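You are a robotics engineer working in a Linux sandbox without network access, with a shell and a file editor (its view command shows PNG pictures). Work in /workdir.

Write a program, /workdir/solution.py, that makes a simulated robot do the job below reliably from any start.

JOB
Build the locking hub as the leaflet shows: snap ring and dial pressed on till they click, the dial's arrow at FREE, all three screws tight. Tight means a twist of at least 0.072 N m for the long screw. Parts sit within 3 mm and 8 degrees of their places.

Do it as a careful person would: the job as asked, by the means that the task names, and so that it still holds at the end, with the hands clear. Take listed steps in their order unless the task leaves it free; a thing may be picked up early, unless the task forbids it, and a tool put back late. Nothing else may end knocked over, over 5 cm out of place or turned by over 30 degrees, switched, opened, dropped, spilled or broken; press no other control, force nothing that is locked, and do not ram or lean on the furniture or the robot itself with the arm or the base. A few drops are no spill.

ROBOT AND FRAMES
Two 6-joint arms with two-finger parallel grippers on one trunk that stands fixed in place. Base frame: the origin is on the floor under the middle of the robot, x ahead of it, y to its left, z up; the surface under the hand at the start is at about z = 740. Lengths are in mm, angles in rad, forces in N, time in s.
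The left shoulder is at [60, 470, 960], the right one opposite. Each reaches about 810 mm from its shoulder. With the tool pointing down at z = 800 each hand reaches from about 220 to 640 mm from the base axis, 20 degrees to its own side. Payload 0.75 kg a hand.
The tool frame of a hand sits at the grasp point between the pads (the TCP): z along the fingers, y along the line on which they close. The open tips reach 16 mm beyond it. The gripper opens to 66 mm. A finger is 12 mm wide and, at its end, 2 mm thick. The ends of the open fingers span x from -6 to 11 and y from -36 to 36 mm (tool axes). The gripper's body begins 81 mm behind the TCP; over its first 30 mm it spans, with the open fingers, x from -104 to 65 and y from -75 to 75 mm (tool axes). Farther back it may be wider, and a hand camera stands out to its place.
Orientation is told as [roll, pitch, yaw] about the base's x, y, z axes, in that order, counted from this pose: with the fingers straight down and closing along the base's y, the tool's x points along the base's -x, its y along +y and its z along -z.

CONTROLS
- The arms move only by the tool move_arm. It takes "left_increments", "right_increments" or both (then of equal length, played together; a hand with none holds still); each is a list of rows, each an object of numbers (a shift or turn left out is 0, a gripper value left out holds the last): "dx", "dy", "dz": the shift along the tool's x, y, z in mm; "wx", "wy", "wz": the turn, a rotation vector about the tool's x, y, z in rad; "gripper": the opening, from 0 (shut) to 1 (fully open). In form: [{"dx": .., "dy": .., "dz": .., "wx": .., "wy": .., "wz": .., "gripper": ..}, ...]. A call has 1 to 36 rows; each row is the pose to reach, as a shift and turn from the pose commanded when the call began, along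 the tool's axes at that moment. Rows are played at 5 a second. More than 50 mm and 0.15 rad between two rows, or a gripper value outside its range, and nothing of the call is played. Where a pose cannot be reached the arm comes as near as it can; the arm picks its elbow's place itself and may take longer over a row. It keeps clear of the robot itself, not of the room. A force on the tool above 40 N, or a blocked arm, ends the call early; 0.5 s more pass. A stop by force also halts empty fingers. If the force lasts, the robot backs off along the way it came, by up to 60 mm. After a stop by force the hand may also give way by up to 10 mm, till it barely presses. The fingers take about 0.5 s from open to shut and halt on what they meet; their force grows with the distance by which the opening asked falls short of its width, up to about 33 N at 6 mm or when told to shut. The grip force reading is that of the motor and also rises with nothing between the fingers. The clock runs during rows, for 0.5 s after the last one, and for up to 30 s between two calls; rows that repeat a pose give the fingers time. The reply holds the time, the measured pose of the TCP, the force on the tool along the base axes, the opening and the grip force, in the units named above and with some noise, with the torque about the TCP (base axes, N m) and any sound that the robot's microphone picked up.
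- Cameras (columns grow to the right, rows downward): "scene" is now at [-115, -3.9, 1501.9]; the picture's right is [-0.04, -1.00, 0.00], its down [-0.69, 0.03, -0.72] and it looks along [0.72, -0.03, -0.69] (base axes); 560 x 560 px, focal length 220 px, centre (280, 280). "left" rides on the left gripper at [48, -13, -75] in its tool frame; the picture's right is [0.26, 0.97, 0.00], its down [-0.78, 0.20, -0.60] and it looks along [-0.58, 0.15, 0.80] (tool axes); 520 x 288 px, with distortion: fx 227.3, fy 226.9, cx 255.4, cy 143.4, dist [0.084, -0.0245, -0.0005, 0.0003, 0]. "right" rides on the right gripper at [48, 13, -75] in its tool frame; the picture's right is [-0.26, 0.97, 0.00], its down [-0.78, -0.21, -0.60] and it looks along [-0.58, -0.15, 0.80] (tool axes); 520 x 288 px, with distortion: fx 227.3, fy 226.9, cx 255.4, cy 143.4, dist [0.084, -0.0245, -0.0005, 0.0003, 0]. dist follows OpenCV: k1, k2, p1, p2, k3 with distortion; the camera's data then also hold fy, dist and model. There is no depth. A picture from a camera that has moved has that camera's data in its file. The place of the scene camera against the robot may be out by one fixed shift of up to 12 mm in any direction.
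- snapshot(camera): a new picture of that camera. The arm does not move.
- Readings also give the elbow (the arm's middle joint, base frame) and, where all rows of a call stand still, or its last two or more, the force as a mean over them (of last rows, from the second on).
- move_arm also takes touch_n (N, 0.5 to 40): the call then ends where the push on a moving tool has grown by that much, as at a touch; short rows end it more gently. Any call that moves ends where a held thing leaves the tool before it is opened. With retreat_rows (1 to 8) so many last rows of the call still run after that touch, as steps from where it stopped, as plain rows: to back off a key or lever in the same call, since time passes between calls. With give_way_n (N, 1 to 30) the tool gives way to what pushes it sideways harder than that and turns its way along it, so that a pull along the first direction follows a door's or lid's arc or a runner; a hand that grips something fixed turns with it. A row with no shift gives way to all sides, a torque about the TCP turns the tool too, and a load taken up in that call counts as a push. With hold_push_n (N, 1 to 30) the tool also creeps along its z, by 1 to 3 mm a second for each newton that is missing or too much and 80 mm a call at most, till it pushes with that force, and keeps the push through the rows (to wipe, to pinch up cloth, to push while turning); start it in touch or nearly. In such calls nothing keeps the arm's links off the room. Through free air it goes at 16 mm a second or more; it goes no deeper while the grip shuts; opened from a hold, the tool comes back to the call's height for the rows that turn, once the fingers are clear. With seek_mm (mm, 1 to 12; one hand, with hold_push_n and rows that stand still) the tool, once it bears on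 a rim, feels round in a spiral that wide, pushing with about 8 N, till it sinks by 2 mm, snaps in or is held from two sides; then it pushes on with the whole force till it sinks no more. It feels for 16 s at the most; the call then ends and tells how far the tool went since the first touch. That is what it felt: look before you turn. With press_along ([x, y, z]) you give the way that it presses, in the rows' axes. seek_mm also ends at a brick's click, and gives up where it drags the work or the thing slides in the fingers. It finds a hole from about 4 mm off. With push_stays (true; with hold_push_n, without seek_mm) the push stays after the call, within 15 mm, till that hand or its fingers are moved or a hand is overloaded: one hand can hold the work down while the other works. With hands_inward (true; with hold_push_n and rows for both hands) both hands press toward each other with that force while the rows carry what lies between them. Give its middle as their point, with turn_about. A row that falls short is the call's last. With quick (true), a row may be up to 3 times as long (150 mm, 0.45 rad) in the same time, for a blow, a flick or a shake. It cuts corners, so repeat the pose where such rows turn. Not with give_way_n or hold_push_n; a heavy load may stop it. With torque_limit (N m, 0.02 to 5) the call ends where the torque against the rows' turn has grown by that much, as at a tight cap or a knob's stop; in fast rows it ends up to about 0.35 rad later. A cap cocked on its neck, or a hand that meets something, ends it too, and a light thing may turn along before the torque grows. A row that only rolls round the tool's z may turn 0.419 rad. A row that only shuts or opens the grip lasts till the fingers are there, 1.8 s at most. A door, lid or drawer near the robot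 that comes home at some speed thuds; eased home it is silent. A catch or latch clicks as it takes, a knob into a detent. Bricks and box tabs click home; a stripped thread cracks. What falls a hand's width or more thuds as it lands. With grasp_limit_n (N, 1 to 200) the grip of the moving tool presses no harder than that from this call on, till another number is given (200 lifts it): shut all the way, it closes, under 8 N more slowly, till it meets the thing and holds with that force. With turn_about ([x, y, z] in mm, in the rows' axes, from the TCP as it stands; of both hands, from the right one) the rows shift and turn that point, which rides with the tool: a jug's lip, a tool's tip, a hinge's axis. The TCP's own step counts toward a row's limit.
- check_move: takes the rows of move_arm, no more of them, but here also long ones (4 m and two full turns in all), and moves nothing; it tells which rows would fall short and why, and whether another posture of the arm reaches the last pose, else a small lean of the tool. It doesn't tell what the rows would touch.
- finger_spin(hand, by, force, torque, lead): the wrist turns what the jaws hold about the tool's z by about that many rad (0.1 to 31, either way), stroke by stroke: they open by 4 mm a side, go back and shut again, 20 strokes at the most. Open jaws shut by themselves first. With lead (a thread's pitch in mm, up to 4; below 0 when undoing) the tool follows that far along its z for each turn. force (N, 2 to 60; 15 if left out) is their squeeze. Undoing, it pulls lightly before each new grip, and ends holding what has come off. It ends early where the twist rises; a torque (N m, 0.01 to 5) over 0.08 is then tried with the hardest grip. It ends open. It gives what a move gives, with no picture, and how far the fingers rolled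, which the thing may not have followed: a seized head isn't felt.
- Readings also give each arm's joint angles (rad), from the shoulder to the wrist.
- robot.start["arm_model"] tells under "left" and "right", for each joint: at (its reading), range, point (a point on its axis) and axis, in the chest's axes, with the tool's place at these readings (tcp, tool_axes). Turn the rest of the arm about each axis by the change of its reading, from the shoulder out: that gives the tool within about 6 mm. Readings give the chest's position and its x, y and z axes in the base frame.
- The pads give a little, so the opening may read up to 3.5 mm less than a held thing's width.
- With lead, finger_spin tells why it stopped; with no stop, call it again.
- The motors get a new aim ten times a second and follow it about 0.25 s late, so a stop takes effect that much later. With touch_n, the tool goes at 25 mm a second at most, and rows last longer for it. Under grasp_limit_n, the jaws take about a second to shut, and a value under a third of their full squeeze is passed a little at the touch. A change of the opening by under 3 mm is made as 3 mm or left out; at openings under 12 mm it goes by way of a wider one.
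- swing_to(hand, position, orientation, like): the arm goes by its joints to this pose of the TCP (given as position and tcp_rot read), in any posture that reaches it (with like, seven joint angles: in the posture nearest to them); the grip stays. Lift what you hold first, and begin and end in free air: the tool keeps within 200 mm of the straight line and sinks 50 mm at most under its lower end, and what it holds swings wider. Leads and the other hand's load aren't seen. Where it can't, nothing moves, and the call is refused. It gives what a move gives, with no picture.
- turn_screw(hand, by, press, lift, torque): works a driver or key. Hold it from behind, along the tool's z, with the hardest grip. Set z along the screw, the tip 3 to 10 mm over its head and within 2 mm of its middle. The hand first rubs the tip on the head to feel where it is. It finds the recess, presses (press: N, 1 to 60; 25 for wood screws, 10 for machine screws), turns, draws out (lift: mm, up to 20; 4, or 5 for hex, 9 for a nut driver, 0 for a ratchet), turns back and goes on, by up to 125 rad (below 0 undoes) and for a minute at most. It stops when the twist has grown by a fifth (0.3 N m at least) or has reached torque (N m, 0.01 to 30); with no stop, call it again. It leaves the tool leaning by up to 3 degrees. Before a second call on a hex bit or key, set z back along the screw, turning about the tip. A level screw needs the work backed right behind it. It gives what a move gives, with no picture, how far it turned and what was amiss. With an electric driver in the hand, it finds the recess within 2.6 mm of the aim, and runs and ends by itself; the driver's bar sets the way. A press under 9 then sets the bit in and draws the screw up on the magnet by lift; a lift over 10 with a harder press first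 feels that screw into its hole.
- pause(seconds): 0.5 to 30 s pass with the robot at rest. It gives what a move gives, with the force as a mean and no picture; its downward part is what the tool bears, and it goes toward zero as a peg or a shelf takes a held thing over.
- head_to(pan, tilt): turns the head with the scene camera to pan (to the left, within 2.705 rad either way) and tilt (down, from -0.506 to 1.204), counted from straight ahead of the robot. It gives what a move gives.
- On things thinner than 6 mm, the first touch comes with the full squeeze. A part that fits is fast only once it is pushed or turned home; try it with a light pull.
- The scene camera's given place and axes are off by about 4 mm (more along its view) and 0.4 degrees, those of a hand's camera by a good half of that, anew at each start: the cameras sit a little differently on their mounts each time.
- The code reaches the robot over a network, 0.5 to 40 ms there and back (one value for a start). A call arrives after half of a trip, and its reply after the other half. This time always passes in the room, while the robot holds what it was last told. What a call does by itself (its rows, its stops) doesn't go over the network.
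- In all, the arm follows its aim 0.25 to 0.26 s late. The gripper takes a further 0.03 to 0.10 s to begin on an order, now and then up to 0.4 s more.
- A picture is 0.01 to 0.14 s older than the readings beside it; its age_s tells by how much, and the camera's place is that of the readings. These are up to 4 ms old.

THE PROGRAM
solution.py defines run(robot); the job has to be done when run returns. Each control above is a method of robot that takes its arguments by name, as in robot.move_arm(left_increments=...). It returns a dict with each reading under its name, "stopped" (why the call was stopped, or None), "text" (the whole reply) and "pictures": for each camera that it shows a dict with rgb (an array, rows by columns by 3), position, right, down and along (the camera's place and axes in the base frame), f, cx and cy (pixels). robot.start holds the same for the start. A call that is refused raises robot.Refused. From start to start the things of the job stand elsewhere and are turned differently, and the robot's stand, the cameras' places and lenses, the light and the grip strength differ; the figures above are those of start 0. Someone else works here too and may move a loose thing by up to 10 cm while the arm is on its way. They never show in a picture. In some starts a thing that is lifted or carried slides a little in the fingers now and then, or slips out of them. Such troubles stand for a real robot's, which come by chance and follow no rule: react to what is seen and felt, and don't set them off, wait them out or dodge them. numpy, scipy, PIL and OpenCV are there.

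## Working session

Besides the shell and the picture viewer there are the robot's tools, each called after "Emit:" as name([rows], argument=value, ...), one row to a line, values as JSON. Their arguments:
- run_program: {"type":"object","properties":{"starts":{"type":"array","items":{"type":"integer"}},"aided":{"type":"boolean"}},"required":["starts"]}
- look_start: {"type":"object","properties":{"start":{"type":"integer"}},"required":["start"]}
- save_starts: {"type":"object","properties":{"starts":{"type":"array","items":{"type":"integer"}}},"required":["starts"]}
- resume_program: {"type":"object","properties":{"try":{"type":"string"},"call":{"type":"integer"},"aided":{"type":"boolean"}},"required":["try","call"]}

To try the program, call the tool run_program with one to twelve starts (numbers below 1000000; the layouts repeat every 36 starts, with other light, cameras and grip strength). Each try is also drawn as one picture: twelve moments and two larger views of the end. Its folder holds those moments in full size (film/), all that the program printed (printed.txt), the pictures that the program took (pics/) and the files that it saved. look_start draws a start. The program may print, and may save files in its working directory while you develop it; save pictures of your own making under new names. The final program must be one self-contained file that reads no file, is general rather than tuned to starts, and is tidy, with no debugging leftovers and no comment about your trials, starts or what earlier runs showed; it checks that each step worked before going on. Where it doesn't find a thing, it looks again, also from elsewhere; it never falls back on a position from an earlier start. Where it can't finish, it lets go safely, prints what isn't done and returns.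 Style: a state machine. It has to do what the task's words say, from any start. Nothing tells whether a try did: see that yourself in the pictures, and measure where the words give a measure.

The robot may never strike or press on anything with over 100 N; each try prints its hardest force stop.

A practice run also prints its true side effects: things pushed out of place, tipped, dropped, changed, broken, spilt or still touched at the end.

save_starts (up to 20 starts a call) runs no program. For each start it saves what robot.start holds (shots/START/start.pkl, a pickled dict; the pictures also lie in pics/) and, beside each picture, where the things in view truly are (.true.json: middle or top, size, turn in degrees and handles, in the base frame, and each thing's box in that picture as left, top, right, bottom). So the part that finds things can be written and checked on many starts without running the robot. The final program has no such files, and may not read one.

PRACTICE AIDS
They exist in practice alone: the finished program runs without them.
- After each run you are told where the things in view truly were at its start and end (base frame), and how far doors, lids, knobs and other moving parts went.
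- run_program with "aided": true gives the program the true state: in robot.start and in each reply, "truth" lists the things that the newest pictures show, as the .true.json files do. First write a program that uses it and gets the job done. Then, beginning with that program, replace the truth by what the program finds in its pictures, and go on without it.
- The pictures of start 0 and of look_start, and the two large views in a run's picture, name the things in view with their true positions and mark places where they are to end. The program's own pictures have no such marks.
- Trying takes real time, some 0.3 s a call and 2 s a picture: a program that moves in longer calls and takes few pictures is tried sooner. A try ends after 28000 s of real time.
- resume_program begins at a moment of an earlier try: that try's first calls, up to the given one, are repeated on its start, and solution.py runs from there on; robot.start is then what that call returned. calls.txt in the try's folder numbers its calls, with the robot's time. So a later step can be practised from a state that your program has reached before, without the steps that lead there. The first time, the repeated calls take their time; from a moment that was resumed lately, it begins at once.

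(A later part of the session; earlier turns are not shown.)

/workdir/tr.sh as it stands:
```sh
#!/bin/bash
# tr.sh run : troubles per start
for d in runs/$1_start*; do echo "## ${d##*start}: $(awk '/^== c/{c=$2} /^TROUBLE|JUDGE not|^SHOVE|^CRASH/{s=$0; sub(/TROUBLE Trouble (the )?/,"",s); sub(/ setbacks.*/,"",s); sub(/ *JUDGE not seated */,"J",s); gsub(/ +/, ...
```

Emit:
run_program(starts=[32,33,34,35,56,57,60,62,64,65,66,184])

```text
start 32: the program ran to its end; ended at 2233 s after 1391 calls; force stops 2, the hardest at 48 N; side effects: none; picture: runs/065_start32/film.png
truly, at the start (base frame, mm): dowel pin middle [278.0, 275.0, 753.0], turned 126.0 degrees; dowel pin middle [478.0, 64.0, 753.0], turned 164.0 degrees; bronze thrust washer middle [340.0, 180.0, 766.0], turned -90.0 degrees; drive gear middle [384.0, 15.0, 755.0], turned 79.0 degrees; return spring middle [620.0, 99.0, 753.0], turned -76.0 degrees; hub body middle [544.0, -188.0, 757.0], turned -77.0 degrees; clutch ring middle [311.0, -345.0, 747.0], turned -87.0 degrees; nylon cam middle [368.0, -471.0, 753.0], turned 70.0 degrees; hub cover middle [311.0, -144.0, 750.0], turned 89.0 degrees; snap ring middle [335.0, 110.0, 767.0], turned -90.0 degrees; long screw middle [541.0, 153.0, 784.0], turned -92.0 degrees; long screw middle [540.0, 113.0, 784.0], turned -92.0 degrees; long screw middle [538.0, 73.0, 784.0], turned -92.0 degrees; hub dial middle [433.0, -210.0, 752.0], turned -9.0 degrees; gear board middle [375.0, 170.0, 753.0], turned -90.0 degrees; long screw holder middle [539.0, 113.0, 766.0], turned -92.0 degrees
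truly, at the end (base frame, mm): hub body middle [445.0, -64.0, 787.0], turned -90.0 degrees; hub cover middle [444.0, -65.0, 814.0], turned -90.0 degrees; long screw middle [421.0, -94.0, 796.0], turned -69.0 degrees; long screw middle [421.0, -36.0, 796.0], turned -162.0 degrees; hub dial middle [444.0, -65.0, 837.0], turned -90.0 degrees; stubby screwdriver middle [558.0, -386.0, 794.0], turned -60.0 degrees; gear board middle [374.0, 169.0, 753.0], turned -90.0 degrees; screwdriver holder middle [556.0, -381.0, 760.0], turned -77.0 degrees; long screw holder middle [538.0, 114.0, 766.0], turned -91.0 degrees
fitted 14 troubles 2

start 33: the program ran to its end; ended at 1861 s after 1500 calls; force stops 0; side effects: hub cover on the floor; picture: runs/065_start33/film.png
truly, at the start (base frame, mm): dowel pin middle [431.0, 367.0, 765.0], turned -8.0 degrees; dowel pin middle [378.0, 458.0, 753.0], turned 102.0 degrees; bronze thrust washer middle [393.0, 334.0, 766.0], turned -88.0 degrees; drive gear middle [310.0, 261.0, 750.0], turned -170.0 degrees; return spring middle [518.0, 161.0, 760.0], turned -81.0 degrees; hub body middle [363.0, 37.0, 757.0], turned 71.0 degrees; clutch ring middle [375.0, -330.0, 747.0], turned 59.0 degrees; nylon cam middle [533.0, -218.0, 753.0], turned -27.0 degrees; hub cover middle [547.0, -48.0, 750.0], turned -92.0 degrees; snap ring middle [390.0, 264.0, 767.0], turned -88.0 degrees; long screw middle [581.0, 343.0, 784.0], turned -99.0 degrees; long screw middle [575.0, 304.0, 784.0], turned -99.0 degrees; long screw middle [569.0, 264.0, 784.0], turned -99.0 degrees; hub dial middle [433.0, -179.0, 752.0], turned 168.0 degrees; gear board middle [428.0, 325.0, 753.0], turned -88.0 degrees; long screw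 holder middle [575.0, 304.0, 766.0], turned -99.0 degrees
truly, at the end (base frame, mm): hub body middle [496.0, 84.0, 787.0], turned -90.0 degrees; clutch ring middle [496.0, 84.0, 803.0], turned -89.0 degrees; nylon cam middle [496.0, 84.0, 818.0], turned 24.0 degrees; long screw middle [581.0, 343.0, 784.0], turned -99.0 degrees; hub dial middle [433.0, -179.0, 752.0], turned 168.0 degrees; gear board middle [428.0, 325.0, 753.0], turned -88.0 degrees; long screw holder middle [575.0, 304.0, 766.0], turned -99.0 degrees; stubby screwdriver middle [660.0, -222.0, 794.0], turned -68.0 degrees
fitted 9 troubles 6

start 34: the program ran to its end; ended at 2092 s after 1275 calls; force stops 1, the hardest at 40 N; side effects: none; picture: runs/065_start34/film.png
truly, at the start (base frame, mm): dowel pin middle [443.0, 383.0, 753.0], turned -167.0 degrees; bronze thrust washer middle [401.0, 240.0, 766.0], turned -93.0 degrees; drive gear middle [316.0, 297.0, 750.0], turned 101.0 degrees; return spring middle [311.0, 128.0, 753.0], turned -156.0 degrees; hub body middle [475.0, -467.0, 757.0], turned -179.0 degrees; clutch ring middle [322.0, -282.0, 747.0], turned 178.0 degrees; nylon cam middle [473.0, -355.0, 753.0], turned 121.0 degrees; hub cover middle [582.0, -166.0, 750.0], turned 81.0 degrees; snap ring middle [393.0, 170.0, 767.0], turned -93.0 degrees; long screw middle [569.0, 238.0, 784.0], turned -92.0 degrees; long screw middle [568.0, 198.0, 784.0], turned -92.0 degrees; hub dial middle [340.0, -142.0, 752.0], turned -106.0 degrees; gear board middle [436.0, 228.0, 753.0], turned -93.0 degrees; long screw holder middle [568.0, 198.0, 766.0], turned -92.0 degrees; stubby screwdriver middle [586.0, -321.0, 794.0], turned -133.0 degrees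; screwdriver holder middle [588.0, -317.0, 760.0], turned -126.0 degrees
truly, at the end (base frame, mm): hub body middle [495.0, -15.0, 787.0], turned -90.0 degrees; hub cover middle [495.0, -16.0, 814.0], turned -90.0 degrees; long screw middle [471.0, 14.0, 796.0], turned -53.0 degrees; long screw middle [471.0, -44.0, 796.0], turned -103.0 degrees; long screw middle [533.0, -15.0, 796.0], turned -110.0 degrees; hub dial middle [495.0, -16.0, 837.0], turned -89.0 degrees; gear board middle [436.0, 228.0, 753.0], turned -93.0 degrees; stubby screwdriver middle [585.0, -321.0, 794.0], turned -130.0 degrees; screwdriver holder middle [588.0, -317.0, 760.0], turned -126.0 degrees; long screw holder middle [567.0, 198.0, 766.0], turned -92.0 degrees
fitted 14 troubles 2

start 35: the program ran to its end; ended at 2104 s after 1227 calls; force stops 2, the hardest at 43 N; side effects: none; picture: runs/065_start35/film.png
truly, at the start (base frame, mm): dowel pin middle [459.0, -32.0, 753.0], turned -127.0 degrees; bronze thrust washer middle [401.0, 167.0, 766.0], turned -97.0 degrees; drive gear middle [298.0, 225.0, 750.0], turned -79.0 degrees; return spring middle [655.0, -59.0, 753.0], turned -33.0 degrees; hub body middle [473.0, -245.0, 757.0], turned -112.0 degrees; clutch ring middle [325.0, -269.0, 747.0], turned -151.0 degrees; nylon cam middle [464.0, -535.0, 753.0], turned -99.0 degrees; hub cover middle [601.0, -205.0, 750.0], turned 92.0 degrees; snap ring middle [388.0, 98.0, 767.0], turned -97.0 degrees; long screw middle [585.0, 161.0, 784.0], turned -81.0 degrees; long screw middle [591.0, 122.0, 784.0], turned -81.0 degrees; long screw middle [598.0, 82.0, 784.0], turned -81.0 degrees; hub dial middle [346.0, -393.0, 752.0], turned -151.0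 degrees; stubby screwdriver middle [535.0, -426.0, 794.0], turned -100.0 degrees; screwdriver holder middle [534.0, -422.0, 760.0], turned -93.0 degrees; gear board middle [435.0, 153.0, 753.0], turned -97.0 degrees
truly, at the end (base frame, mm): hub body middle [495.0, -115.0, 787.0], turned -89.0 degrees; hub cover middle [496.0, -115.0, 814.0], turned -90.0 degrees; long screw middle [471.0, -86.0, 796.0], turned 168.0 degrees; long screw middle [532.0, -115.0, 796.0], turned -81.0 degrees; long screw middle [471.0, -144.0, 796.0], turned -161.0 degrees; hub dial middle [496.0, -115.0, 837.0], turned -89.0 degrees; stubby screwdriver middle [535.0, -427.0, 794.0], turned -94.0 degrees; screwdriver holder middle [534.0, -422.0, 760.0], turned -93.0 degrees; gear board middle [435.0, 152.0, 753.0], turned -96.0 degrees
fitted 14 troubles 0

start 56: the program ran to its end; ended at 4217 s after 2990 calls; force stops 0; side effects: none; picture: runs/065_start56/film.png
truly, at the start (base frame, mm): dowel pin middle [468.0, 220.0, 753.0], turned -64.0 degrees; bronze thrust washer middle [424.0, 371.0, 766.0], turned -85.0 degrees; drive gear middle [410.0, 145.0, 750.0], turned -168.0 degrees; return spring middle [511.0, 396.0, 765.0], turned -110.0 degrees; hub body middle [404.0, -47.0, 757.0], turned -160.0 degrees; clutch ring middle [489.0, -155.0, 747.0], turned -5.0 degrees; nylon cam middle [432.0, -274.0, 753.0], turned 114.0 degrees; hub cover middle [660.0, 82.0, 750.0], turned 142.0 degrees; snap ring middle [425.0, 301.0, 767.0], turned -85.0 degrees; long screw middle [685.0, 303.0, 784.0], turned -116.0 degrees; long screw middle [667.0, 267.0, 784.0], turned -116.0 degrees; long screw middle [649.0, 231.0, 784.0], turned -116.0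 degrees; hub dial middle [511.0, 28.0, 752.0], turned -164.0 degrees; gear board middle [460.0, 364.0, 753.0], turned -85.0 degrees; long screw holder middle [667.0, 267.0, 766.0], turned -116.0 degrees
truly, at the end (base frame, mm): hub body middle [545.0, 135.0, 787.0], turned -89.0 degrees; nylon cam middle [545.0, 135.0, 818.0], turned -161.0 degrees; hub cover middle [545.0, 134.0, 814.0], turned -90.0 degrees; long screw middle [583.0, 135.0, 796.0], turned 131.0 degrees; long screw middle [521.0, 106.0, 796.0], turned -126.0 degrees; long screw middle [521.0, 164.0, 796.0], turned -93.0 degrees; hub dial middle [513.0, 30.0, 752.0], turned -167.0 degrees; gear board middle [460.0, 364.0, 753.0], turned -85.0 degrees; long screw holder middle [667.0, 267.0, 766.0], turned -115.0 degrees
fitted 13 troubles 11

start 57: the program ran to its end; ended at 2181 s after 1374 calls; force stops 0; side effects: none; picture: runs/065_start57/film.png
truly, at the start (base frame, mm): dowel pin middle [448.0, 309.0, 765.0], turned -167.0 degrees; bronze thrust washer middle [365.0, 353.0, 766.0], turned -87.0 degrees; drive gear middle [603.0, 191.0, 750.0], turned 27.0 degrees; return spring middle [298.0, 290.0, 753.0], turned -32.0 degrees; hub body middle [347.0, -87.0, 757.0], turned -42.0 degrees; clutch ring middle [416.0, -265.0, 747.0], turned 9.0 degrees; nylon cam middle [562.0, 13.0, 753.0], turned 162.0 degrees; hub cover middle [332.0, 99.0, 750.0], turned -140.0 degrees; snap ring middle [363.0, 282.0, 767.0], turned -87.0 degrees; long screw middle [599.0, 371.0, 784.0], turned -97.0 degrees; long screw middle [594.0, 331.0, 784.0], turned -97.0 degrees; long screw middle [589.0, 291.0, 784.0], turned -97.0 degrees; hub dial middle [607.0, -114.0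, 752.0], turned 33.0 degrees; gear board middle [401.0, 344.0, 753.0], turned -87.0 degrees; stubby screwdriver middle [518.0, -156.0, 794.0], turned -87.0 degrees; screwdriver holder middle [516.0, -152.0, 760.0], turned -81.0 degrees
truly, at the end (base frame, mm): hub body middle [445.0, 135.0, 787.0], turned -90.0 degrees; hub cover middle [445.0, 135.0, 814.0], turned -89.0 degrees; long screw middle [482.0, 135.0, 796.0], turned -126.0 degrees; long screw middle [421.0, 106.0, 796.0], turned 135.0 degrees; long screw middle [421.0, 164.0, 796.0], turned -116.0 degrees; hub dial middle [445.0, 135.0, 837.0], turned -86.0 degrees; gear board middle [407.0, 337.0, 753.0], turned -90.0 degrees; stubby screwdriver middle [517.0, -157.0, 794.0], turned -85.0 degrees; long screw holder middle [594.0, 331.0, 766.0], turned -97.0 degrees; screwdriver holder middle [516.0, -152.0, 760.0], turned -81.0 degrees
fitted 14 troubles 4

start 60: the program ran to its end; ended at 2263 s after 1350 calls; force stops 1, the hardest at 48 N; side effects: none; picture: runs/065_start60/film.png
truly, at the start (base frame, mm): dowel pin middle [403.0, 138.0, 753.0], turned -107.0 degrees; dowel pin middle [418.0, 260.0, 765.0], turned 157.0 degrees; bronze thrust washer middle [332.0, 275.0, 766.0], turned -83.0 degrees; drive gear middle [450.0, 103.0, 758.0], turned 170.0 degrees; return spring middle [321.0, 428.0, 753.0], turned -41.0 degrees; hub body middle [299.0, -101.0, 757.0], turned -71.0 degrees; clutch ring middle [340.0, -303.0, 747.0], turned 69.0 degrees; nylon cam middle [566.0, -102.0, 753.0], turned 168.0 degrees; hub cover middle [322.0, 19.0, 750.0], turned -92.0 degrees; snap ring middle [335.0, 205.0, 767.0], turned -83.0 degrees; long screw middle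 [530.0, 222.0, 784.0], turned -92.0 degrees; long screw middle [528.0, 182.0, 784.0], turned -92.0 degrees; hub dial middle [475.0, -104.0, 752.0], turned -151.0 degrees; gear board middle [367.0, 269.0, 753.0], turned -83.0 degrees; long screw holder middle [528.0, 182.0, 766.0], turned -92.0 degrees; stubby screwdriver middle [555.0, -209.0, 794.0], turned -59.0 degrees
truly, at the end (base frame, mm): hub body middle [445.0, 35.0, 787.0], turned -89.0 degrees; hub cover middle [445.0, 35.0, 814.0], turned -90.0 degrees; long screw middle [421.0, 6.0, 796.0], turned -172.0 degrees; long screw middle [421.0, 64.0, 796.0], turned -133.0 degrees; hub dial middle [445.0, 35.0, 837.0], turned -88.0 degrees; gear board middle [367.0, 269.0, 753.0], turned -83.0 degrees; stubby screwdriver middle [555.0, -210.0, 794.0], turned -52.0 degrees; long screw holder middle [526.0, 183.0, 766.0], turned -93.0 degrees; screwdriver holder middle [551.0, -206.0, 760.0], turned -52.0 degrees
fitted 14 troubles 0

start 62: the program ran to its end; ended at 2245 s after 1384 calls; force stops 1, the hardest at 41 N; side effects: none; picture: runs/065_start62/film.png
truly, at the start (base frame, mm): dowel pin middle [529.0, 389.0, 753.0], turned -68.0 degrees; dowel pin middle [386.0, 449.0, 753.0], turned 26.0 degrees; bronze thrust washer middle [390.0, 330.0, 766.0], turned -90.0 degrees; drive gear middle [637.0, 145.0, 750.0], turned -161.0 degrees; return spring middle [307.0, 334.0, 753.0], turned 160.0 degrees; hub body middle [368.0, 5.0, 757.0], turned -71.0 degrees; clutch ring middle [339.0, -145.0, 747.0], turned 118.0 degrees; nylon cam middle [544.0, -203.0, 753.0], turned 170.0 degrees; hub cover middle [610.0, 33.0, 750.0], turned -79.0 degrees; snap ring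 middle [385.0, 260.0, 767.0], turned -90.0 degrees; long screw middle [605.0, 309.0, 784.0], turned -97.0 degrees; long screw middle [600.0, 270.0, 784.0], turned -97.0 degrees; long screw middle [595.0, 230.0, 784.0], turned -97.0 degrees; hub dial middle [432.0, -288.0, 752.0], turned 142.0 degrees; gear board middle [425.0, 320.0, 753.0], turned -90.0 degrees; stubby screwdriver middle [630.0, -244.0, 794.0], turned -70.0 degrees
truly, at the end (base frame, mm): hub body middle [495.0, 84.0, 787.0], turned -90.0 degrees; hub cover middle [495.0, 84.0, 814.0], turned -90.0 degrees; long screw middle [533.0, 85.0, 796.0], turned 37.0 degrees; long screw middle [471.0, 114.0, 796.0], turned -77.0 degrees; hub dial middle [495.0, 84.0, 837.0], turned -92.0 degrees; gear board middle [424.0, 320.0, 753.0], turned -90.0 degrees; long screw holder middle [600.0, 270.0, 766.0], turned -97.0 degrees; stubby screwdriver middle [628.0, -245.0, 794.0], turned -44.0 degrees; screwdriver holder middle [627.0, -241.0, 760.0], turned -63.0 degrees
fitted 14 troubles 1

start 64: the program ran to its end; ended at 2780 s after 1678 calls; force stops 1, the hardest at 42 N; side effects: none; picture: runs/065_start64/film.png
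truly, at the start (base frame, mm): bronze thrust washer middle [396.0, 241.0, 766.0], turned -85.0 degrees; drive gear middle [337.0, 319.0, 757.0], turned -11.0 degrees; return spring middle [458.0, 359.0, 759.0], turned -126.0 degrees; hub body middle [381.0, 13.0, 757.0], turned 0.0 degrees; clutch ring middle [335.0, -149.0, 747.0], turned -32.0 degrees; nylon cam middle [513.0, -491.0, 753.0], turned 9.0 degrees; hub cover middle [630.0, 20.0, 750.0], turned 172.0 degrees; snap ring middle [397.0, 171.0, 767.0], turned -85.0 degrees; long screw middle [564.0, 209.0, 784.0], turned -81.0 degrees; hub dial middle [606.0, -167.0, 752.0], turned 151.0 degrees; gear board middle [432.0, 234.0, 753.0], turned -85.0 degrees; long screw holder middle [571.0, 170.0, 766.0], turned -81.0 degrees; stubby screwdriver middle [461.0, -318.0, 794.0], turned -134.0 degrees; screwdriver holder middle [462.0, -314.0, 760.0], turned -127.0 degrees
truly, at the end (base frame, mm): hub body middle [495.0, -15.0, 787.0], turned -90.0 degrees; hub cover middle [494.0, -16.0, 814.0], turned -90.0 degrees; long screw middle [471.0, 14.0, 796.0], turned -110.0 degrees; long screw middle [471.0, -44.0, 796.0], turned -152.0 degrees; hub dial middle [494.0, -16.0, 837.0], turned -90.0 degrees; stubby screwdriver middle [461.0, -316.0, 794.0], turned -124.0 degrees; screwdriver holder middle [462.0, -314.0, 760.0], turned -127.0 degrees; gear board middle [432.0, 234.0, 753.0], turned -85.0 degrees; long screw holder middle [569.0, 170.0, 766.0], turned -81.0 degrees
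fitted 14 troubles 3

start 65: the program ran to its end; ended at 2446 s after 1523 calls; force stops 1, the hardest at 46 N; side effects: none; picture: runs/065_start65/film.png
truly, at the start (base frame, mm): dowel pin middle [516.0, 356.0, 753.0], turned 66.0 degrees; dowel pin middle [573.0, 454.0, 753.0], turned -66.0 degrees; bronze thrust washer middle [367.0, 389.0, 766.0], turned -93.0 degrees; drive gear middle [309.0, 332.0, 756.0], turned 81.0 degrees; return spring middle [574.0, 95.0, 757.0], turned -72.0 degrees; hub body middle [367.0, 75.0, 757.0], turned 96.0 degrees; clutch ring middle [366.0, -147.0, 747.0], turned -179.0 degrees; nylon cam middle [446.0, -36.0, 753.0], turned 56.0 degrees; hub cover middle [554.0, -4.0, 750.0], turned -8.0 degrees; snap ring middle [358.0, 319.0, 767.0], turned -93.0 degrees; long screw middle [584.0, 361.0, 784.0], turned -79.0 degrees; hub dial middle [507.0, -196.0, 752.0], turned 120.0 degrees; washer board middle [425.0, -850.0, 754.0], turned -90.0 degrees; gear board middle [402.0, 377.0, 753.0], turned -93.0 degrees; long screw holder middle [592.0, 321.0, 766.0], turned -79.0 degrees
truly, at the end (base frame, mm): hub body middle [495.0, 135.0, 787.0], turned -91.0 degrees; hub cover middle [494.0, 135.0, 814.0], turned -89.0 degrees; long screw middle [471.0, 164.0, 796.0], turned -143.0 degrees; long screw middle [533.0, 135.0, 796.0], turned -109.0 degrees; long screw middle [471.0, 106.0, 796.0], turned -128.0 degrees; hub dial middle [494.0, 135.0, 837.0], turned -90.0 degrees; gear board middle [402.0, 377.0, 753.0], turned -93.0 degrees; long screw holder middle [592.0, 322.0, 766.0], turned -79.0 degrees; stubby screwdriver middle [611.0, -167.0, 794.0], turned -74.0 degrees; screwdriver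 holder middle [613.0, -163.0, 760.0], turned -94.0 degrees
fitted 14 troubles 1

start 66: the program ran to its end; ended at 2025 s after 1201 calls; force stops 0; side effects: none; picture: runs/065_start66/film.png
truly, at the start (base frame, mm): dowel pin middle [443.0, 329.0, 753.0], turned -36.0 degrees; bronze thrust washer middle [378.0, 210.0, 766.0], turned -87.0 degrees; drive gear middle [343.0, -45.0, 750.0], turned -111.0 degrees; return spring middle [489.0, 129.0, 765.0], turned 154.0 degrees; hub body middle [359.0, -306.0, 757.0], turned -3.0 degrees; clutch ring middle [413.0, -417.0, 747.0], turned -20.0 degrees; nylon cam middle [620.0, -360.0, 753.0], turned 41.0 degrees; hub cover middle [468.0, -166.0, 750.0], turned -82.0 degrees; snap ring middle [376.0, 140.0, 767.0], turned -87.0 degrees; long screw middle [571.0, 220.0, 784.0], turned -91.0 degrees; long screw middle [570.0, 180.0, 784.0], turned -91.0 degrees; long screw middle [570.0, 140.0, 784.0], turned -91.0 degrees; hub dial middle [353.0, -166.0, 752.0], turned -174.0 degrees; gear board middle [413.0, 202.0, 753.0], turned -87.0 degrees; long screw holder middle [570.0, 180.0, 766.0], turned -91.0 degrees; stubby screwdriver middle [663.0, -247.0, 794.0], turned -78.0 degrees
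truly, at the end (base frame, mm): hub body middle [495.0, -15.0, 787.0], turned -90.0 degrees; hub cover middle [494.0, -16.0, 814.0], turned -90.0 degrees; long screw middle [471.0, -44.0, 796.0], turned 130.0 degrees; long screw middle [471.0, 14.0, 796.0], turned -178.0 degrees; hub dial middle [494.0, -16.0, 837.0], turned -88.0 degrees; gear board middle [413.0, 202.0, 753.0], turned -87.0 degrees; long screw holder middle [569.0, 181.0, 766.0], turned -91.0 degrees; stubby screwdriver middle [662.0, -249.0, 794.0], turned -50.0 degrees; screwdriver holder middle [661.0, -244.0, 760.0], turned -72.0 degrees
fitted 14 troubles 0

start 184: the program ran to its end; ended at 2549 s after 1585 calls; force stops 0; side effects: none; picture: runs/065_start184/film.png
truly, at the start (base frame, mm): dowel pin middle [522.0, 220.0, 753.0], turned -13.0 degrees; bronze thrust washer middle [407.0, 183.0, 766.0], turned -90.0 degrees; drive gear middle [316.0, 332.0, 750.0], turned 74.0 degrees; return spring middle [387.0, -7.0, 753.0], turned -116.0 degrees; hub body middle [608.0, -170.0, 757.0], turned 66.0 degrees; clutch ring middle [358.0, -200.0, 747.0], turned 105.0 degrees; nylon cam middle [443.0, -437.0, 753.0], turned 44.0 degrees; hub cover middle [623.0, 7.0, 750.0], turned -13.0 degrees; snap ring middle [401.0, 113.0, 767.0], turned -90.0 degrees; long screw middle [608.0, 235.0, 784.0], turned -86.0 degrees; long screw middle [611.0, 195.0, 784.0], turned -86.0 degrees; long screw middle [614.0, 155.0, 784.0], turned -86.0 degrees; hub dial middle [480.0, -160.0, 752.0], turned 131.0 degrees; gear board middle [442.0, 173.0, 753.0], turned -90.0 degrees; long screw holder middle [611.0, 195.0, 766.0], turned -86.0 degrees; stubby screwdriver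 middle [556.0, -339.0, 794.0], turned -59.0 degrees
truly, at the end (base frame, mm): hub body middle [495.0, -15.0, 787.0], turned -89.0 degrees; hub cover middle [495.0, -15.0, 814.0], turned -89.0 degrees; long screw middle [533.0, -15.0, 796.0], turned -65.0 degrees; long screw middle [471.0, 14.0, 796.0], turned 152.0 degrees; long screw middle [471.0, -44.0, 796.0], turned -171.0 degrees; hub dial middle [495.0, -15.0, 837.0], turned -88.0 degrees; stubby screwdriver middle [555.0, -338.0, 794.0], turned -68.0 degrees; screwdriver holder middle [552.0, -336.0, 760.0], turned -53.0 degrees; gear board middle [441.0, 173.0, 753.0], turned -90.0 degrees; long screw holder middle [611.0, 195.0, 766.0], turned -86.0 degrees
fitted 14 troubles 3
```

```bash
cd /workdir; ./tr.sh 065 | sed 's/J\[[^]]*\];//g' | cut -c1-1100
```

```text
## 184: <c0>   <c1>   <c4>  <c6> two views of the hub body do not agree in close_in; hub body is not where it was in close_in; <c13> fingers do not get hold of the screw in run_down; <c13ttt>   END t 2549 real 4796 fitted 14 tight 3 troubles 3
## 32: <c0>   <c1>   <c4>  <c7> two views of the clutch ring do not agree in close_in; clutch ring is not where it was in close_in; <c13ttt>  END t 2232 real 4266 fitted 14 tight 3 troubles 2
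## 33: <c0>   <c1>   <c3>  <c4>  <c9> hub cover is not seen on the hub in inspect; hub cover is not seen on the hub in inspect; hub cover is not seen on the hub in inspect; hub cover is not seen on the hub in inspect; hub cover is not seen on the hub in inspect; hub cover is not seen on the hub in inspect; END t 1861 real 2823 fitted 9 tight 0 troubles 6
## 34: <c0>   <c1>   <c4>  <c10> two views of the long screw do not agree in close_in; <c13> fingers do not get hold of the screw in run_down; <c13ttt>  END t 2092 real 4248 fitted 14 tight 3 troubles 2
## 35: <c0>   <c1>   <c4>  <c13ttt>  END t 2104 real 3960 fitted 14 tight 3 troubles 0
## 56: <c0> dowel pin is not where it was in close_in;   <c1> dowel pin is not where it was in close_in; dowel pin is not where it was in close_in;   <c4>  <c9> hub cover is not where it was in close_in; fingers missed the hub cover in pick; <c13> hub is not seen from the side in tighten; hub is not seen from the side in tighten; hub is not seen from the side in tighten; stubby screwdriver is not where it was in close_in; <c13t> two views of the stubby screwdriver do not agree in close_in; stubby screwdriver is not where it was in close_in; END t 4217 real 6989 fitted 13 tight 1 troubles 11
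## 57: <c0>   <c1> dowel pin is not where it was in close_in; fingers missed the dowel pin in pick; fingers missed the dowel pin in pick; dowel pin is not where it was in close_in;   <c4>  <c13ttt>  END t 2181 real 3769 fitted 14 tight 3 troubles 4
## 60: <c0>   <c1>   <c4>  <c13ttt>  END t 2263 real 4275 fitted 14 tight 3 troubles 0
## 62: <c0>   <c1>   <c4>  <c13> fingers do not get hold of the screw in run_down; <c13ttt>   END t 2245 real 4226 fitted 14 tight 3 troubles 1
## 64: <c0>   <c1>   <c4>  <c9> no hand can take the hub cover in plan; no hand can take the hub cover in plan; no hand can take the hub cover in plan; <c13ttt>  END t 2780 real 5428 fitted 14 tight 3 troubles 3
## 65: <c0>   <c1>   <c4>  <c9> hub cover is not where it was in close_in; <c13ttt>  END t 2446 real 4509 fitted 14 tight 3 troubles 1
## 66: <c0>   <c1>   <c4>  <c9>  <c13ttt>  END t 2024 real 4035 fitted 14 tight 3 troubles 0
```

```bash
cd /workdir; cat d.sh; ./d.sh 065_start33 '== c9' 110 230 | grep -v '    push' | head -80
```

```text
#!/bin/bash
# d.sh run_start 'from-pattern' nlines [width]
awk -v p="$2" '$0~p{f=1} f{print}' runs/$1/dbg.txt | grep -v "calibrated\|  hub \|push \|poke \|approach\|stroke\| expected\|fixtures\|fall short" | cut -c1-${4:-200} | head -${3:-30}
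== c9 call 681 t 827 real 1407
PLAN hub cover right worth 1.27 at [558. -43. 740.] tilt 0.00 lean 0.66 heading 89 turn 0 [380. -40.] True  t 827
  first pic 169 score 0.73 [-0.8 -1.8  0.8  0.  -0.2 -0.2] 
  second pic 170 score [0.75 0.66] [-0.7 -0.   0.9  0.1  0.4 -0. ] [556.32 -44.89 741.8 ]
  miss (0, 0, -8.0) [-0.09  0.39  0.18]
  width 41.7 force 8.3
PLAN hub cover left worth 2.17 at [394. -43. 740.] tilt 0.00 lean 0.20 heading -1 turn 0 None False  t 866
  first pic 171 score 0.85 [ 1.2  1.5  1.2 -0.1 -0.1  0.1] 
  second pic 172 score [0.85 0.84] [ 0.1  0.1  0.6 -0.3  0.1  0.1] [395.12 -41.64 741.79]
  miss (0, 0, -8.0) [ 0.81  1.31 -4.87]
  width 40.4 force 33.2
  hand pics [173] part [0.76] hub [] w 40.4 slid [ 0.   0.4  0.   0.1 -0.2  0.5]
== h9 call 717 t 889 real 1500
  hand pics [176, 177] part [0.71 0.61] hub [0.73 0.74 0.17 0.44 0.   0.46 0.   0.41] w 40.4 slid [-0.  -0.  -0.  -0.2  0.  -0.1]
    off [ 0.2 -0.4 58.8 -0.5  0.3 -0.2] cams [ 1.5  0.5 -0.1 -0.2  0.   0. ] [-0.5  0.5 -0.1  0.  -0.   0. ] 
  hand pics [178, 179] part [0.76 0.61] hub [0.7  0.73 0.69 0.49 0.   0.69 0.   0.18] w 40.4 slid [-0.1  0.   0.   0.2  0.1  0.1]
    off [-0.8  1.3 53.7 -0.3  0.3  0.5] cams [-0.7  0.3  0.  -0.3  0.1  0. ] [ 0.5 -0.6  0.2 -0.  -0.  -0. ] 
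  hand pics [180, 181] part [0.76 0.58] hub [0.73 0.76 0.19 0.47 0.   0.62 0.   0.09] w 40.4 slid [-0.  -0.   0.   0.1  0.1  0. ]
    off [ 0.4  1.  53.7  0.   0.5  0.2] cams [ 0.4  0.2  0.  -0.   0.1  0. ] [ 0.  -0.2  0.  -0.  -0.  -0. ] 
  hand pics [182, 183] part [0.74 0.59] hub [0.77 0.78 0.2  0.44 0.   0.51 0.   0.16] w 40.4 slid [-0.  0.  0.  0.  0.  0.]
    off [ 0.4  0.3 53.8 -0.   0.2  0. ] cams [ 0.2 -0.3 -0.  -0.1  0.   0. ] [ 0.1 -0.4 -0.   0.  -0.  -0. ] 
== i9 call 743 t 925 real 1570
  inspect pics [184, 185] part [0.17 0.23] hub [0.46 0.81 0.25 0.59 0.   0.   0.22 0.  ] off [ -0.8  -0.7  11.    3.2 -11.7  32.9] 
== n9 call 750 t 932 real 1598
TROUBLE Trouble the hub cover is not seen on the hub in inspect setbacks 0.5 t 932
 sought hub cover 0.14 0 None 
  streak 0.51 [ 689. -256.]
 sought long screw 0.50 3 None 
  inspect pics [223, 224] part [0.2 0.3] hub [0.43 0.73 0.35 0.64 0.   0.   0.13 0.73] off [ 0.1  1.5 -2.9 -4.3  0.4 14.9] 
== n9 call 876 t 1101 real 1902
TROUBLE Trouble the hub cover is not seen on the hub in inspect setbacks 3.5 t 1101
  [986] TEXT: heard: thud, thud, thud
 sought hub cover 0.15 0 None 
  streak 0.61 [578.  59.]
 sought long screw 0.58 4 (array([590., 351., 752.]), 0) 
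  streak 0.61 [578.  59.]
 sought long screw 0.57 3 (array([555.,  72., 744.]), 90) 
  streak 0.61 [578.  59.]
 sought long screw 0.51 3 None 
  inspect pics [262, 263] part [0.14 0.25] hub [0.98 0.76 0.71 0.71 0.   0.06 0.38 0.55] off [ -2.6   0.3   8.4  -0.5  12.6 -23.3] 
== n9 call 1002 t 1272 real 2206
TROUBLE Trouble the hub cover is not seen on the hub in inspect setbacks 6.5 t 1272
 sought hub cover 0.15 0 None 
 sought long screw 0.97 1 (array([582., 310., 753.]), 0) 
 sought long screw 0.92 0 (array([577., 270., 752.]), 0) 
 sought hub cover 0.14 0 None 
  inspect pics [337, 338] part [0.04 0.25] hub [0.96 0.71 0.63 0.69 0.15 0.39 0.39 0.72] off [  4.4   0.3   0.6  -5.3 -28.8  22.5] 
== n9 call 1239 t 1538 real 2470
TROUBLE Trouble the hub cover is not seen on the hub in inspect setbacks 9.5 t 1538
 sought hub cover 0.14 0 None 
  inspect pics [376, 377] part [0.14 0.44] hub [1.   0.76 0.87 0.62 0.   0.39 0.39 0.57] off [ -5.8  -4.3  18.6  -9.7  -2.4 -22.1] 
== n9 call 1365 t 1688 real 2648
TROUBLE Trouble the hub cover is not seen on the hub in inspect setbacks 12.5 t 1688
 sought hub cover 0.18 0 None 
  inspect pics [415, 416] part [0.23 0.2 ] hub [1.   0.68 0.68 0.69 0.   0.   0.54 0.66] off [ -1.2   1.1   6.8   6.4 -10.7  10.5] 
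== n9 call 1491 t 1837 real 2802
TROUBLE Trouble the hub cover is not seen on the hub in inspect setbacks 15.5 t 1837
END t 1861 real 2823 fitted 9 tight 0 troubles 6
```

```bash
cd /workdir; ./d.sh 065_start56 '== c13' 700 210 | grep -v -E '    push|    turn owed|calibrated|approach|stroke|floor' | head -130
```

```text
== c13 call 1395 t 1738 real 2805
    
== r10 call 1459 t 1969 real 3345
    
== r10 call 1478 t 2005 real 3409
== c13 call 1478 t 2005 real 3409
STUDY 10 left pic 351 score 0.85 cross 41 cost 0.10 
    
== r11 call 1541 t 2238 real 3996
== c13 call 1541 t 2238 real 3996
STUDY 11 left pic 355 score 0.94 cross -2 cost 0.10 
    
== r12 call 1603 t 2464 real 4619
== c13 call 1603 t 2464 real 4619
STUDY 12 left pic 359 score 0.99 cross -4 cost 0.10 
STUDY driver pic 360 score 0.56 change -35 cross -107 cost 0.30
PLAN stubby screwdriver right worth 3.19 at [701. -88. 747.] tilt 0.03 lean 1.00 heading 43 turn 0 None False  t 2484
  first pic 361 score 0.71 [ 3.9  2.4  0.8 -0.4 -2.5  0.1] 
  second pic 362 score [0.58 0.48] [ 0.1 -0.2 -2.   2.5 -0.3 -0. ] [695.98 -88.55 746.13]
  miss [0.63 0.73 0.02]
  width 35.2 force 32.9
  hand pics [363] part [0.63] hub [] w 35.2 slid [-3.9 -7.7  2.6 -2.5  1.3  0.8]
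  odds [(10, 0.0), (11, 0.0), (12, np.float64(0.9))] pivot 0.05
== d12_1 call 1626 t 2506 real 4655
TIGHTEN 12 arc 72 from -154 start -167 cross -4 
TROUBLE Trouble the hub is not seen from the side in tighten setbacks 1 t 2528
  hand pics [367] part [0.63] hub [] w 35.2 slid [-0.1 -0.5 -0.2  0.2 -0.5  1. ]
  hand pics [368] part [0.68] hub [] w 35.2 slid [-0.3 -0.  -0.  -0.   0.2  1.7]
  hand pics [369] part [0.69] hub [] w 35.2 slid [-0.4 -0.7  0.  -0.5  0.3  1.8]
  hand pics [370] part [0.68] hub [] w 35.2 slid [-0.5 -0.8 -0.1 -0.6  0.2  0.7]
   stowed 
STUDY driver pic 372 score 0.47 change 18 cross -179 cost 0.33
PLAN stubby screwdriver right worth 2.21 at [698. -86. 748.] tilt 0.03 lean 1.00 heading 21 turn 0 None False  t 2592
  first pic 373 score 0.76 [-6.9 -0.1 -2.5 -1.3  2.6 -0.3] 
  second pic 374 score [0.71 0.57] [ 1.3 -0.   1.8  0.8  1.   0.3] [703.29 -85.44 746.81]
  miss [1.11 0.43 0.82]
  width 32.9 force 33.3
  hand pics [375] part [0.69] hub [] w 32.9 slid [ 0.1 -3.3  1.5 -2.3  0.2 -2.5]
  odds [(10, 0.0), (11, 0.0), (12, np.float64(0.37))] pivot 0.06
== d12_2 call 1698 t 2614 real 4777
TIGHTEN 12 arc 76 from -113 start -117 cross -4 
TROUBLE Trouble the hub is not seen from the side in tighten setbacks 3 t 2637
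  hand pics [379] part [0.66] hub [] w 31.8 slid [ 0.4  1.  -0.5  0.5  0.1  1.5]
  hand pics [380] part [0.66] hub [] w 31.8 slid [ 0.4  0.6  0.1  0.4 -0.2  0.1]
  hand pics [381] part [0.67] hub [] w 31.6 slid [-0.3 -0.1  0.1 -0.1  0.4  0.2]
  hand pics [382] part [0.66] hub [] w 31.2 slid [ 1.6  1.3 -0.1  0.3 -0.2  0.9]
  hand pics [383] part [0.66] hub [] w 31.2 slid [-0.1  0.   0.1 -0.1  0.1  0.3]
   stowed 
STUDY 12 left pic 386 score 0.82 cross -5 cost -0.05 
STUDY driver pic 387 score 0.62 change 12 cross -167 cost 0.22
PLAN stubby screwdriver right worth 2.29 at [701. -84. 748.] tilt 0.04 lean 1.05 heading 53 turn 0 None False  t 2735
  first pic 388 score 0.76 [-0.9  1.7 -0.6 -0.   3.6 -0.6] 
  second pic 389 score [0.75 0.64] [ 0.6  0.4  0.5  0.5 -0.3  0. ] [702.05 -85.53 748.27]
  miss [ 0.66 -0.73 -1.11]
  width 35.2 force 33.5
  hand pics [390] part [0.63] hub [] w 35.2 slid [-0.6 -2.8  0.5 -0.8 -1.1 -1.3]
  odds [(10, 0.0), (11, np.float64(0.11)), (12, np.float64(0.61))] pivot 0.04
== d12_3 call 1787 t 2755 real 4925
TIGHTEN 12 arc 79 from -132 start -167 cross -5 
TROUBLE Trouble the hub is not seen from the side in tighten setbacks 5 t 2788
  hand pics [398] part [0.61] hub [] w 35.2 slid [ 1.7 -0.1 -0.5  0.7 -2.2 -2.1]
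   stowed 
STUDY driver pic 400 score 0.58 change -10 cross -88 cost 0.25
PLAN stubby screwdriver right worth 2.32 at [702. -81. 759.] tilt 0.09 lean 1.00 heading 12 turn 0 None False  t 2830
  first pic 401 score 0.28 [12.9  0.9 -1.5 -0.3  0.6  0. ] 
TROUBLE Trouble the stubby screwdriver is not where it was in close_in setbacks 6 t 2838
 sought stubby screwdriver 0.43 1 None 
PLAN stubby screwdriver right worth 2.33 at [696. -89. 747.] tilt 0.01 lean 1.00 heading 14 turn 0 None False  t 2952
  first pic 438 score 0.73 [  2.3 -10.6  -3.4  -2.2   0.1   0.8] 
PLAN stubby screwdriver right worth 2.19 at [706. -88. 744.] tilt 0.05 lean 1.05 heading 45 turn 0 None False  t 2964
  first pic 439 score 0.71 [ 0.4  8.4  4.   0.  -2.4  0.1] 
  second pic 440 score [0.64 0.63] [ 0.7 -0.5 -1.1  0.3  1.1  0.3] [698.62 -85.85 746.76]
  miss [ 1.14  0.1  -0.73]
  width 35.2 force 33.4
  hand pics [441] part [0.65] hub [] w 35.2 slid [ 4.5 -3.7  1.6 -1.2 -1.6  0.5]
  odds [(10, 0.0), (11, np.float64(0.15)), (12, np.float64(0.44))] pivot 0.03
== d12_4 call 1975 t 2977 real 5149
TIGHTEN 12 arc 79 from 130 start 126 cross -5 
  hand pics [445, 443, 446] part [0.65 0.36 0.72] hub [0.   0.25 0.68 0.   0.15 0.28 0.   0.   0.   0.   0.21 0.77 0.   0.24 0.69] w 35.2 slid [-1.8  1.6  0.7  0.5  0.5  2.2]
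    off [-7.1  0.4 75.6 -1.9 -0.1  2.2] cams [ 1.8 -1.7  1.6  0.1  0.3  0.1] [ 0.4  0.   0.2 -0.   0.  -0. ] [-0.  -0.4  0.4  0.  -0.   0. ] 
  hand pics [447, 448] part [0.63 0.72] hub [0.   0.7  0.   0.3  0.   0.   0.   0.71 0.72 0.71] w 35.2 slid [-0.1  0.  -0.4  0.6  0.7  0.3]
    off [ 0.5 -0.6 61.5 -0.2  0.6  0.6] cams [ 0.1  0.5  1.6  0.1 -0.1 -0. ] [-0.1  0.  -0.   0.   0.   0. ] 
    swept from 126 to 57 of 56 tip [ 1.9 -0.9 58.8] h 59.6 tq [0.04, -0.08, 0.31] F [-2. -4. 10.] w 35.2
  hand pics [449] part [0.66] hub [] w 35.2 slid [ 1.  -1.4  0.1 -0.9 -0.8  1.2]
   tight False 
  odds [(10, 0.0), (11, np.float64(0.11))] pivot 0.08
== d11_1 call 2004 t 3018 real 5263
TIGHTEN 11 arc 24 from 108 start 105 cross -2 
  hand pics [454, 452, 455] part [0.69 0.56 0.72] hub [0.   0.6  0.73 0.   0.45 0.4  0.   0.   0.   0.   0.58 0.72 0.   0.66 0.65] w 35.2 slid [-0.5  0.8  0.4  0.2  0.1  1.9]
    off [ 1.   3.4 69.1 -2.5 -2.3  1.7] cams [ 1.4 -0.8  2.4  0.1  0.3 -0. ] [-0.  -0.4  0.   0.  -0.  -0. ] [ 0.2  0.4 -0.6 -0.  -0.   0. ] 
  hand pics [456, 457] part [0.65 0.74] hub [0.   0.73 0.   0.42 0.   0.   0.   0.72 0.   0.67] w 35.2 slid [ 0.1 -0.  -0.3  0.3  0.1  0.8]
    off [-0.1 -0.2 61.3 -2.9 -2.4  1.1] cams [-0.2 -0.2 -0.1 -0.   0.   0. ] [-0.4 -0.2  0.   0.   0.   0. ] 
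    swept from 105 to 90 of 90 tip [ 0.4 -0.8 59.2] h 58.7 tq [0.05, 0.0, 0.06] F [ -6. -10.  10.] w 35.2
  hand pics [458] part [0.71] hub [] w 35.2 slid [ 2.3 -2.8 -0.1 -1.9 -1.5  1. ]
   tight False 
  odds [(10, 0.0), (11, np.float64(-0.06))] pivot 0.15
  hand pics [459] part [0.7] hub [] w 35.2 slid [ 0.1  0.1  0.1  0.  -0.2  0.1]
   stowed 
STUDY 12 left pic 462 score 0.95 cross -20 cost -0.07 
STUDY driver pic 463 score 0.48 change -2 cross 173 cost 0.31
PLAN stubby screwdriver right worth 2.82 at [700. -85. 749.] tilt 0.04 lean 1.00 heading 53 turn 0 None False  t 3137
  first pic 464 score 0.68 [-6.9  2.7  0.9 -1.3  1.8  0.6] 
  second pic 465 score [0.62 0.77] [ 3.2 -0.4 -2.  -0.2 -0.8 -0. ] [697.56 -88.36 747.23]
  miss [0.35 0.93 0.62]
  width 34.6 force 33.1
  hand pics [466] part [0.66] hub [] w 34.6 slid [ 5.6 -2.2  1.5 -0.2 -1.6 -0.3]
  odds [(10, 0.0), (11, np.float64(-0.09)), (12, np.float64(0.71))] pivot 0.02
== d12_5 call 2090 t 3155 real 5511
TIGHTEN 12 arc 76 from 119 start 91 cross -16 
  hand pics [470, 468, 471] part [0.7  0.45 0.65] hub [0.   0.77 0.71 0.   0.32 0.56 0.   0.   0.   0.   0.81 0.69 0.   0.77 0.56] w 34.6 slid [-0.8  0.7 -0.1  0.7  0.7  0.5]
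    off [-5.2 -1.5 77.9  0.3  0.8  0.5] cams [-0.  -1.8  2.1  0.1  0.2  0. ] [ 0.  -0.8  0.3  0.  -0.  -0. ] [ 0.9 -0.2  0.4 -0.  -0.   0. ] 
  hand pics [472, 473] part [0.68 0.62] hub [0.   0.74 0.   0.61 0.   0.   0.   0.65 0.55 0.59] w 34.6 slid [-0.   0.3 -0.3  0.4  0.6  0.8]
    off [ 0.1  0.  59.9  0.7  0.6  0.9] cams [-0.1 -0.4 -0.  -0.1  0.   0. ] [-0.5  0.1 -0.2 -0.  -0.   0. ] 
  [2115] STOPPED: stopped in row 11 (right hand): the torque grew by the amount asked; the commanded pose is now the measured one
    swept from 92 to 60 of 45 tip [ 2.5  0.6 57.3] h 58.3 tq [-0.33, 0.19, -0.1] F [ 5. 10.  2.] w 34.8
  [2117] STOPPED: stopped in row 4 (right hand): the torque grew by the amount asked; the commanded pose is now the measured one
    swept from 60 to 47 of 45 tip [ 1.2 -0.7 57.5] h 58.3 tq [-0.23, 0.22, -0.17] F [ 4. 11.  3.] w 34.6
  hand pics [474] part [0.76] hub [] w 34.6 slid [ 0.3 -0.9  0.4 -0.8 -0.4  1.3]
   tight True 
== c13t call 2120 t 3193 real 5638
  odds [(10, 0.0), (11, np.float64(-0.06))] pivot 0.04
  hand pics [475] part [0.7] hub [] w 34.6 slid [-0.3  0.2 -0.1  0.3  0.3  0.3]
   stowed 
STUDY driver pic 477 score 0.49 change 12 cross 95 cost 0.30
PLAN stubby screwdriver right worth 1.41 at [700. -85. 755.] tilt 0.07 lean 0.80 heading 35 turn 0 None False  t 3228
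  first pic 478 score 0.59 [-1.6  2.9 -7.2  1.  -1.7 -0. ] 
  second pic 479 score [0.69 0.64] [ 1.  -1.3 -1.7 -1.1 -0.2  0.1] [699.45 -85.48 746.36]
  miss [-0.38 -0.38 -2.53]
  width 35.2 force 32.8
  hand pics [480] part [0.65] hub [] w 35.2 slid [ 2.  -1.8  2.2 -0.2 -0.8 -2. ]
```

```bash
cd /workdir; export OMP_NUM_THREADS=1 OPENBLAS_NUM_THREADS=1; cat tmp/fv.py | head -30; awk '/== h9/{f=1} f{print}' runs/065_start33/dbg.txt | head -40 | cut -c1-200 | grep -v calibrated; python3 tmp/fv.py 065_start33 182,183,184,185,223,224
```

```text
# view fits of a run: fv.py run idx,... [crop] [-n] [cols]
exec(open('/workdir/tmp/env.py').read())
run=rundir(sys.argv[1]); P=stream(run+'/pics.pkl'); F=stream(run+'/fits2.pkl') if glob.glob(run+'/fits2.pkl') else []
idx=[int(x) for x in sys.argv[2].split(',')]
crop=int(sys.argv[3]) if len(sys.argv)>3 else 200; ims=[]; cols=4 if len(idx)>6 or len(idx)==4 else 3
def pic(e):
    p=Picture(e['pic'],e['place']); p.blocked=np.unpackbits(e['blocked'])[:p.blocked.size].reshape(p.blocked.shape); return p
for i in idx:
    p=pic(P[i]); fs=[f for f in F if f[0]==i]
    if fs:
        _,place,ts=fs[-1]; ts=[t for t in ts if t[0]]; shown=[(globals()[n],T) for n,T,s in ts if s] or [(globals()[ts[0][0]],ts[0][1])]
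        c=apply(shown[-1][1],[0,0,50 if shown[-1][0] in (SCREW, DRIVER) else 8])
        ims.append(overlay(p,shown,crop,1320//cols,c,i,'-n' not in sys.argv,place,[(globals()[n],T) for n,T,s in ts if not s]))
    else: ims.append(overlay(p,[],crop,1320//cols,apply(P[i]['tool'],[0,0,25]),i))
grid(ims,cols)
== h9 call 717 t 889 real 1500
  hub right pic 174 score 0.54 [ 0.01 -1.91  0.51  0.28  0.15 -0.39]
  hub right pic 175 score 0.59 [-0.18  0.11 -0.35  0.24 -0.06  0.31]
  hand pics [176, 177] part [0.71 0.61] hub [0.73 0.74 0.17 0.44 0.   0.46 0.   0.41] w 40.4 slid [-0.  -0.  -0.  -0.2  0.  -0.1]
    off [ 0.2 -0.4 58.8 -0.5  0.3 -0.2] cams [ 1.5  0.5 -0.1 -0.2  0.   0. ] [-0.5  0.5 -0.1  0.  -0.   0. ] 
   approach 2 [-0.25  0.14  0.17]
    stroke [-0.58  0.42 -0.29]
  hand pics [178, 179] part [0.76 0.61] hub [0.7  0.73 0.69 0.49 0.   0.69 0.   0.18] w 40.4 slid [-0.1  0.   0.   0.2  0.1  0.1]
    off [-0.8  1.3 53.7 -0.3  0.3  0.5] cams [-0.7  0.3  0.  -0.3  0.1  0. ] [ 0.5 -0.6  0.2 -0.  -0.  -0. ] 
   approach 1 [ 0.1  -0.49 -0.83]
    stroke [-0.57  0.56 -0.32]
  hand pics [180, 181] part [0.76 0.58] hub [0.73 0.76 0.19 0.47 0.   0.62 0.   0.09] w 40.4 slid [-0.  -0.   0.   0.1  0.1  0. ]
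    off [ 0.4  1.  53.7  0.   0.5  0.2] cams [ 0.4  0.2  0.  -0.   0.1  0. ] [ 0.  -0.2  0.  -0.  -0.  -0. ] 
   approach 0 [-0.18 -0.24  0.18]
    stroke [-0.22  0.54 -0.23]
  hand pics [182, 183] part [0.74 0.59] hub [0.77 0.78 0.2  0.44 0.   0.51 0.   0.16] w 40.4 slid [-0.  0.  0.  0.  0.  0.]
    off [ 0.4  0.3 53.8 -0.   0.2  0. ] cams [ 0.2 -0.3 -0.  -0.1  0.   0. ] [ 0.1 -0.4 -0.   0.  -0.  -0. ] 
== i9 call 743 t 925 real 1570
  inspect pics [184, 185] part [0.17 0.23] hub [0.46 0.81 0.25 0.59 0.   0.   0.22 0.  ] off [ -0.8  -0.7  11.    3.2 -11.7  32.9] 
== n9 call 750 t 932 real 1598
TROUBLE Trouble the hub cover is not seen on the hub in inspect setbacks 0.5 t 932
  hub left pic 202 score 0.40 [-0.43  0.58  0.98 -0.2   0.35 -0.19]
  hub left pic 203 score 0.40 [-0.31 -0.92  0.66  0.07  0.21  0.02]
  hub right pic 220 score 0.58 [ 0.24  0.02  0.06  0.31 -0.19  0.79]
  hub right pic 221 score 0.73 [-0.65 -0.41  0.71  0.2   0.72  0.14]
fixtures 0.11 0.10 [ 463.29 -250.    739.04  -25.47] [ 718.67 -217.11  740.51   86.2 ] [725.   -40.   740.    -1.15]
 expected long screw 0.73
 expected long screw 0.48
 expected long screw 0.65
 expected hub dial 0.73
 expected stubby screwdriver 0.75
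 sought hub cover 0.14 0 None 
  streak 0.51 [ 689. -256.]
 sought long screw 0.50 3 None 
  hub right pic 222 score 0.69 [ 0.75  0.8  -0.57 -0.02  0.28 -0.42]
```

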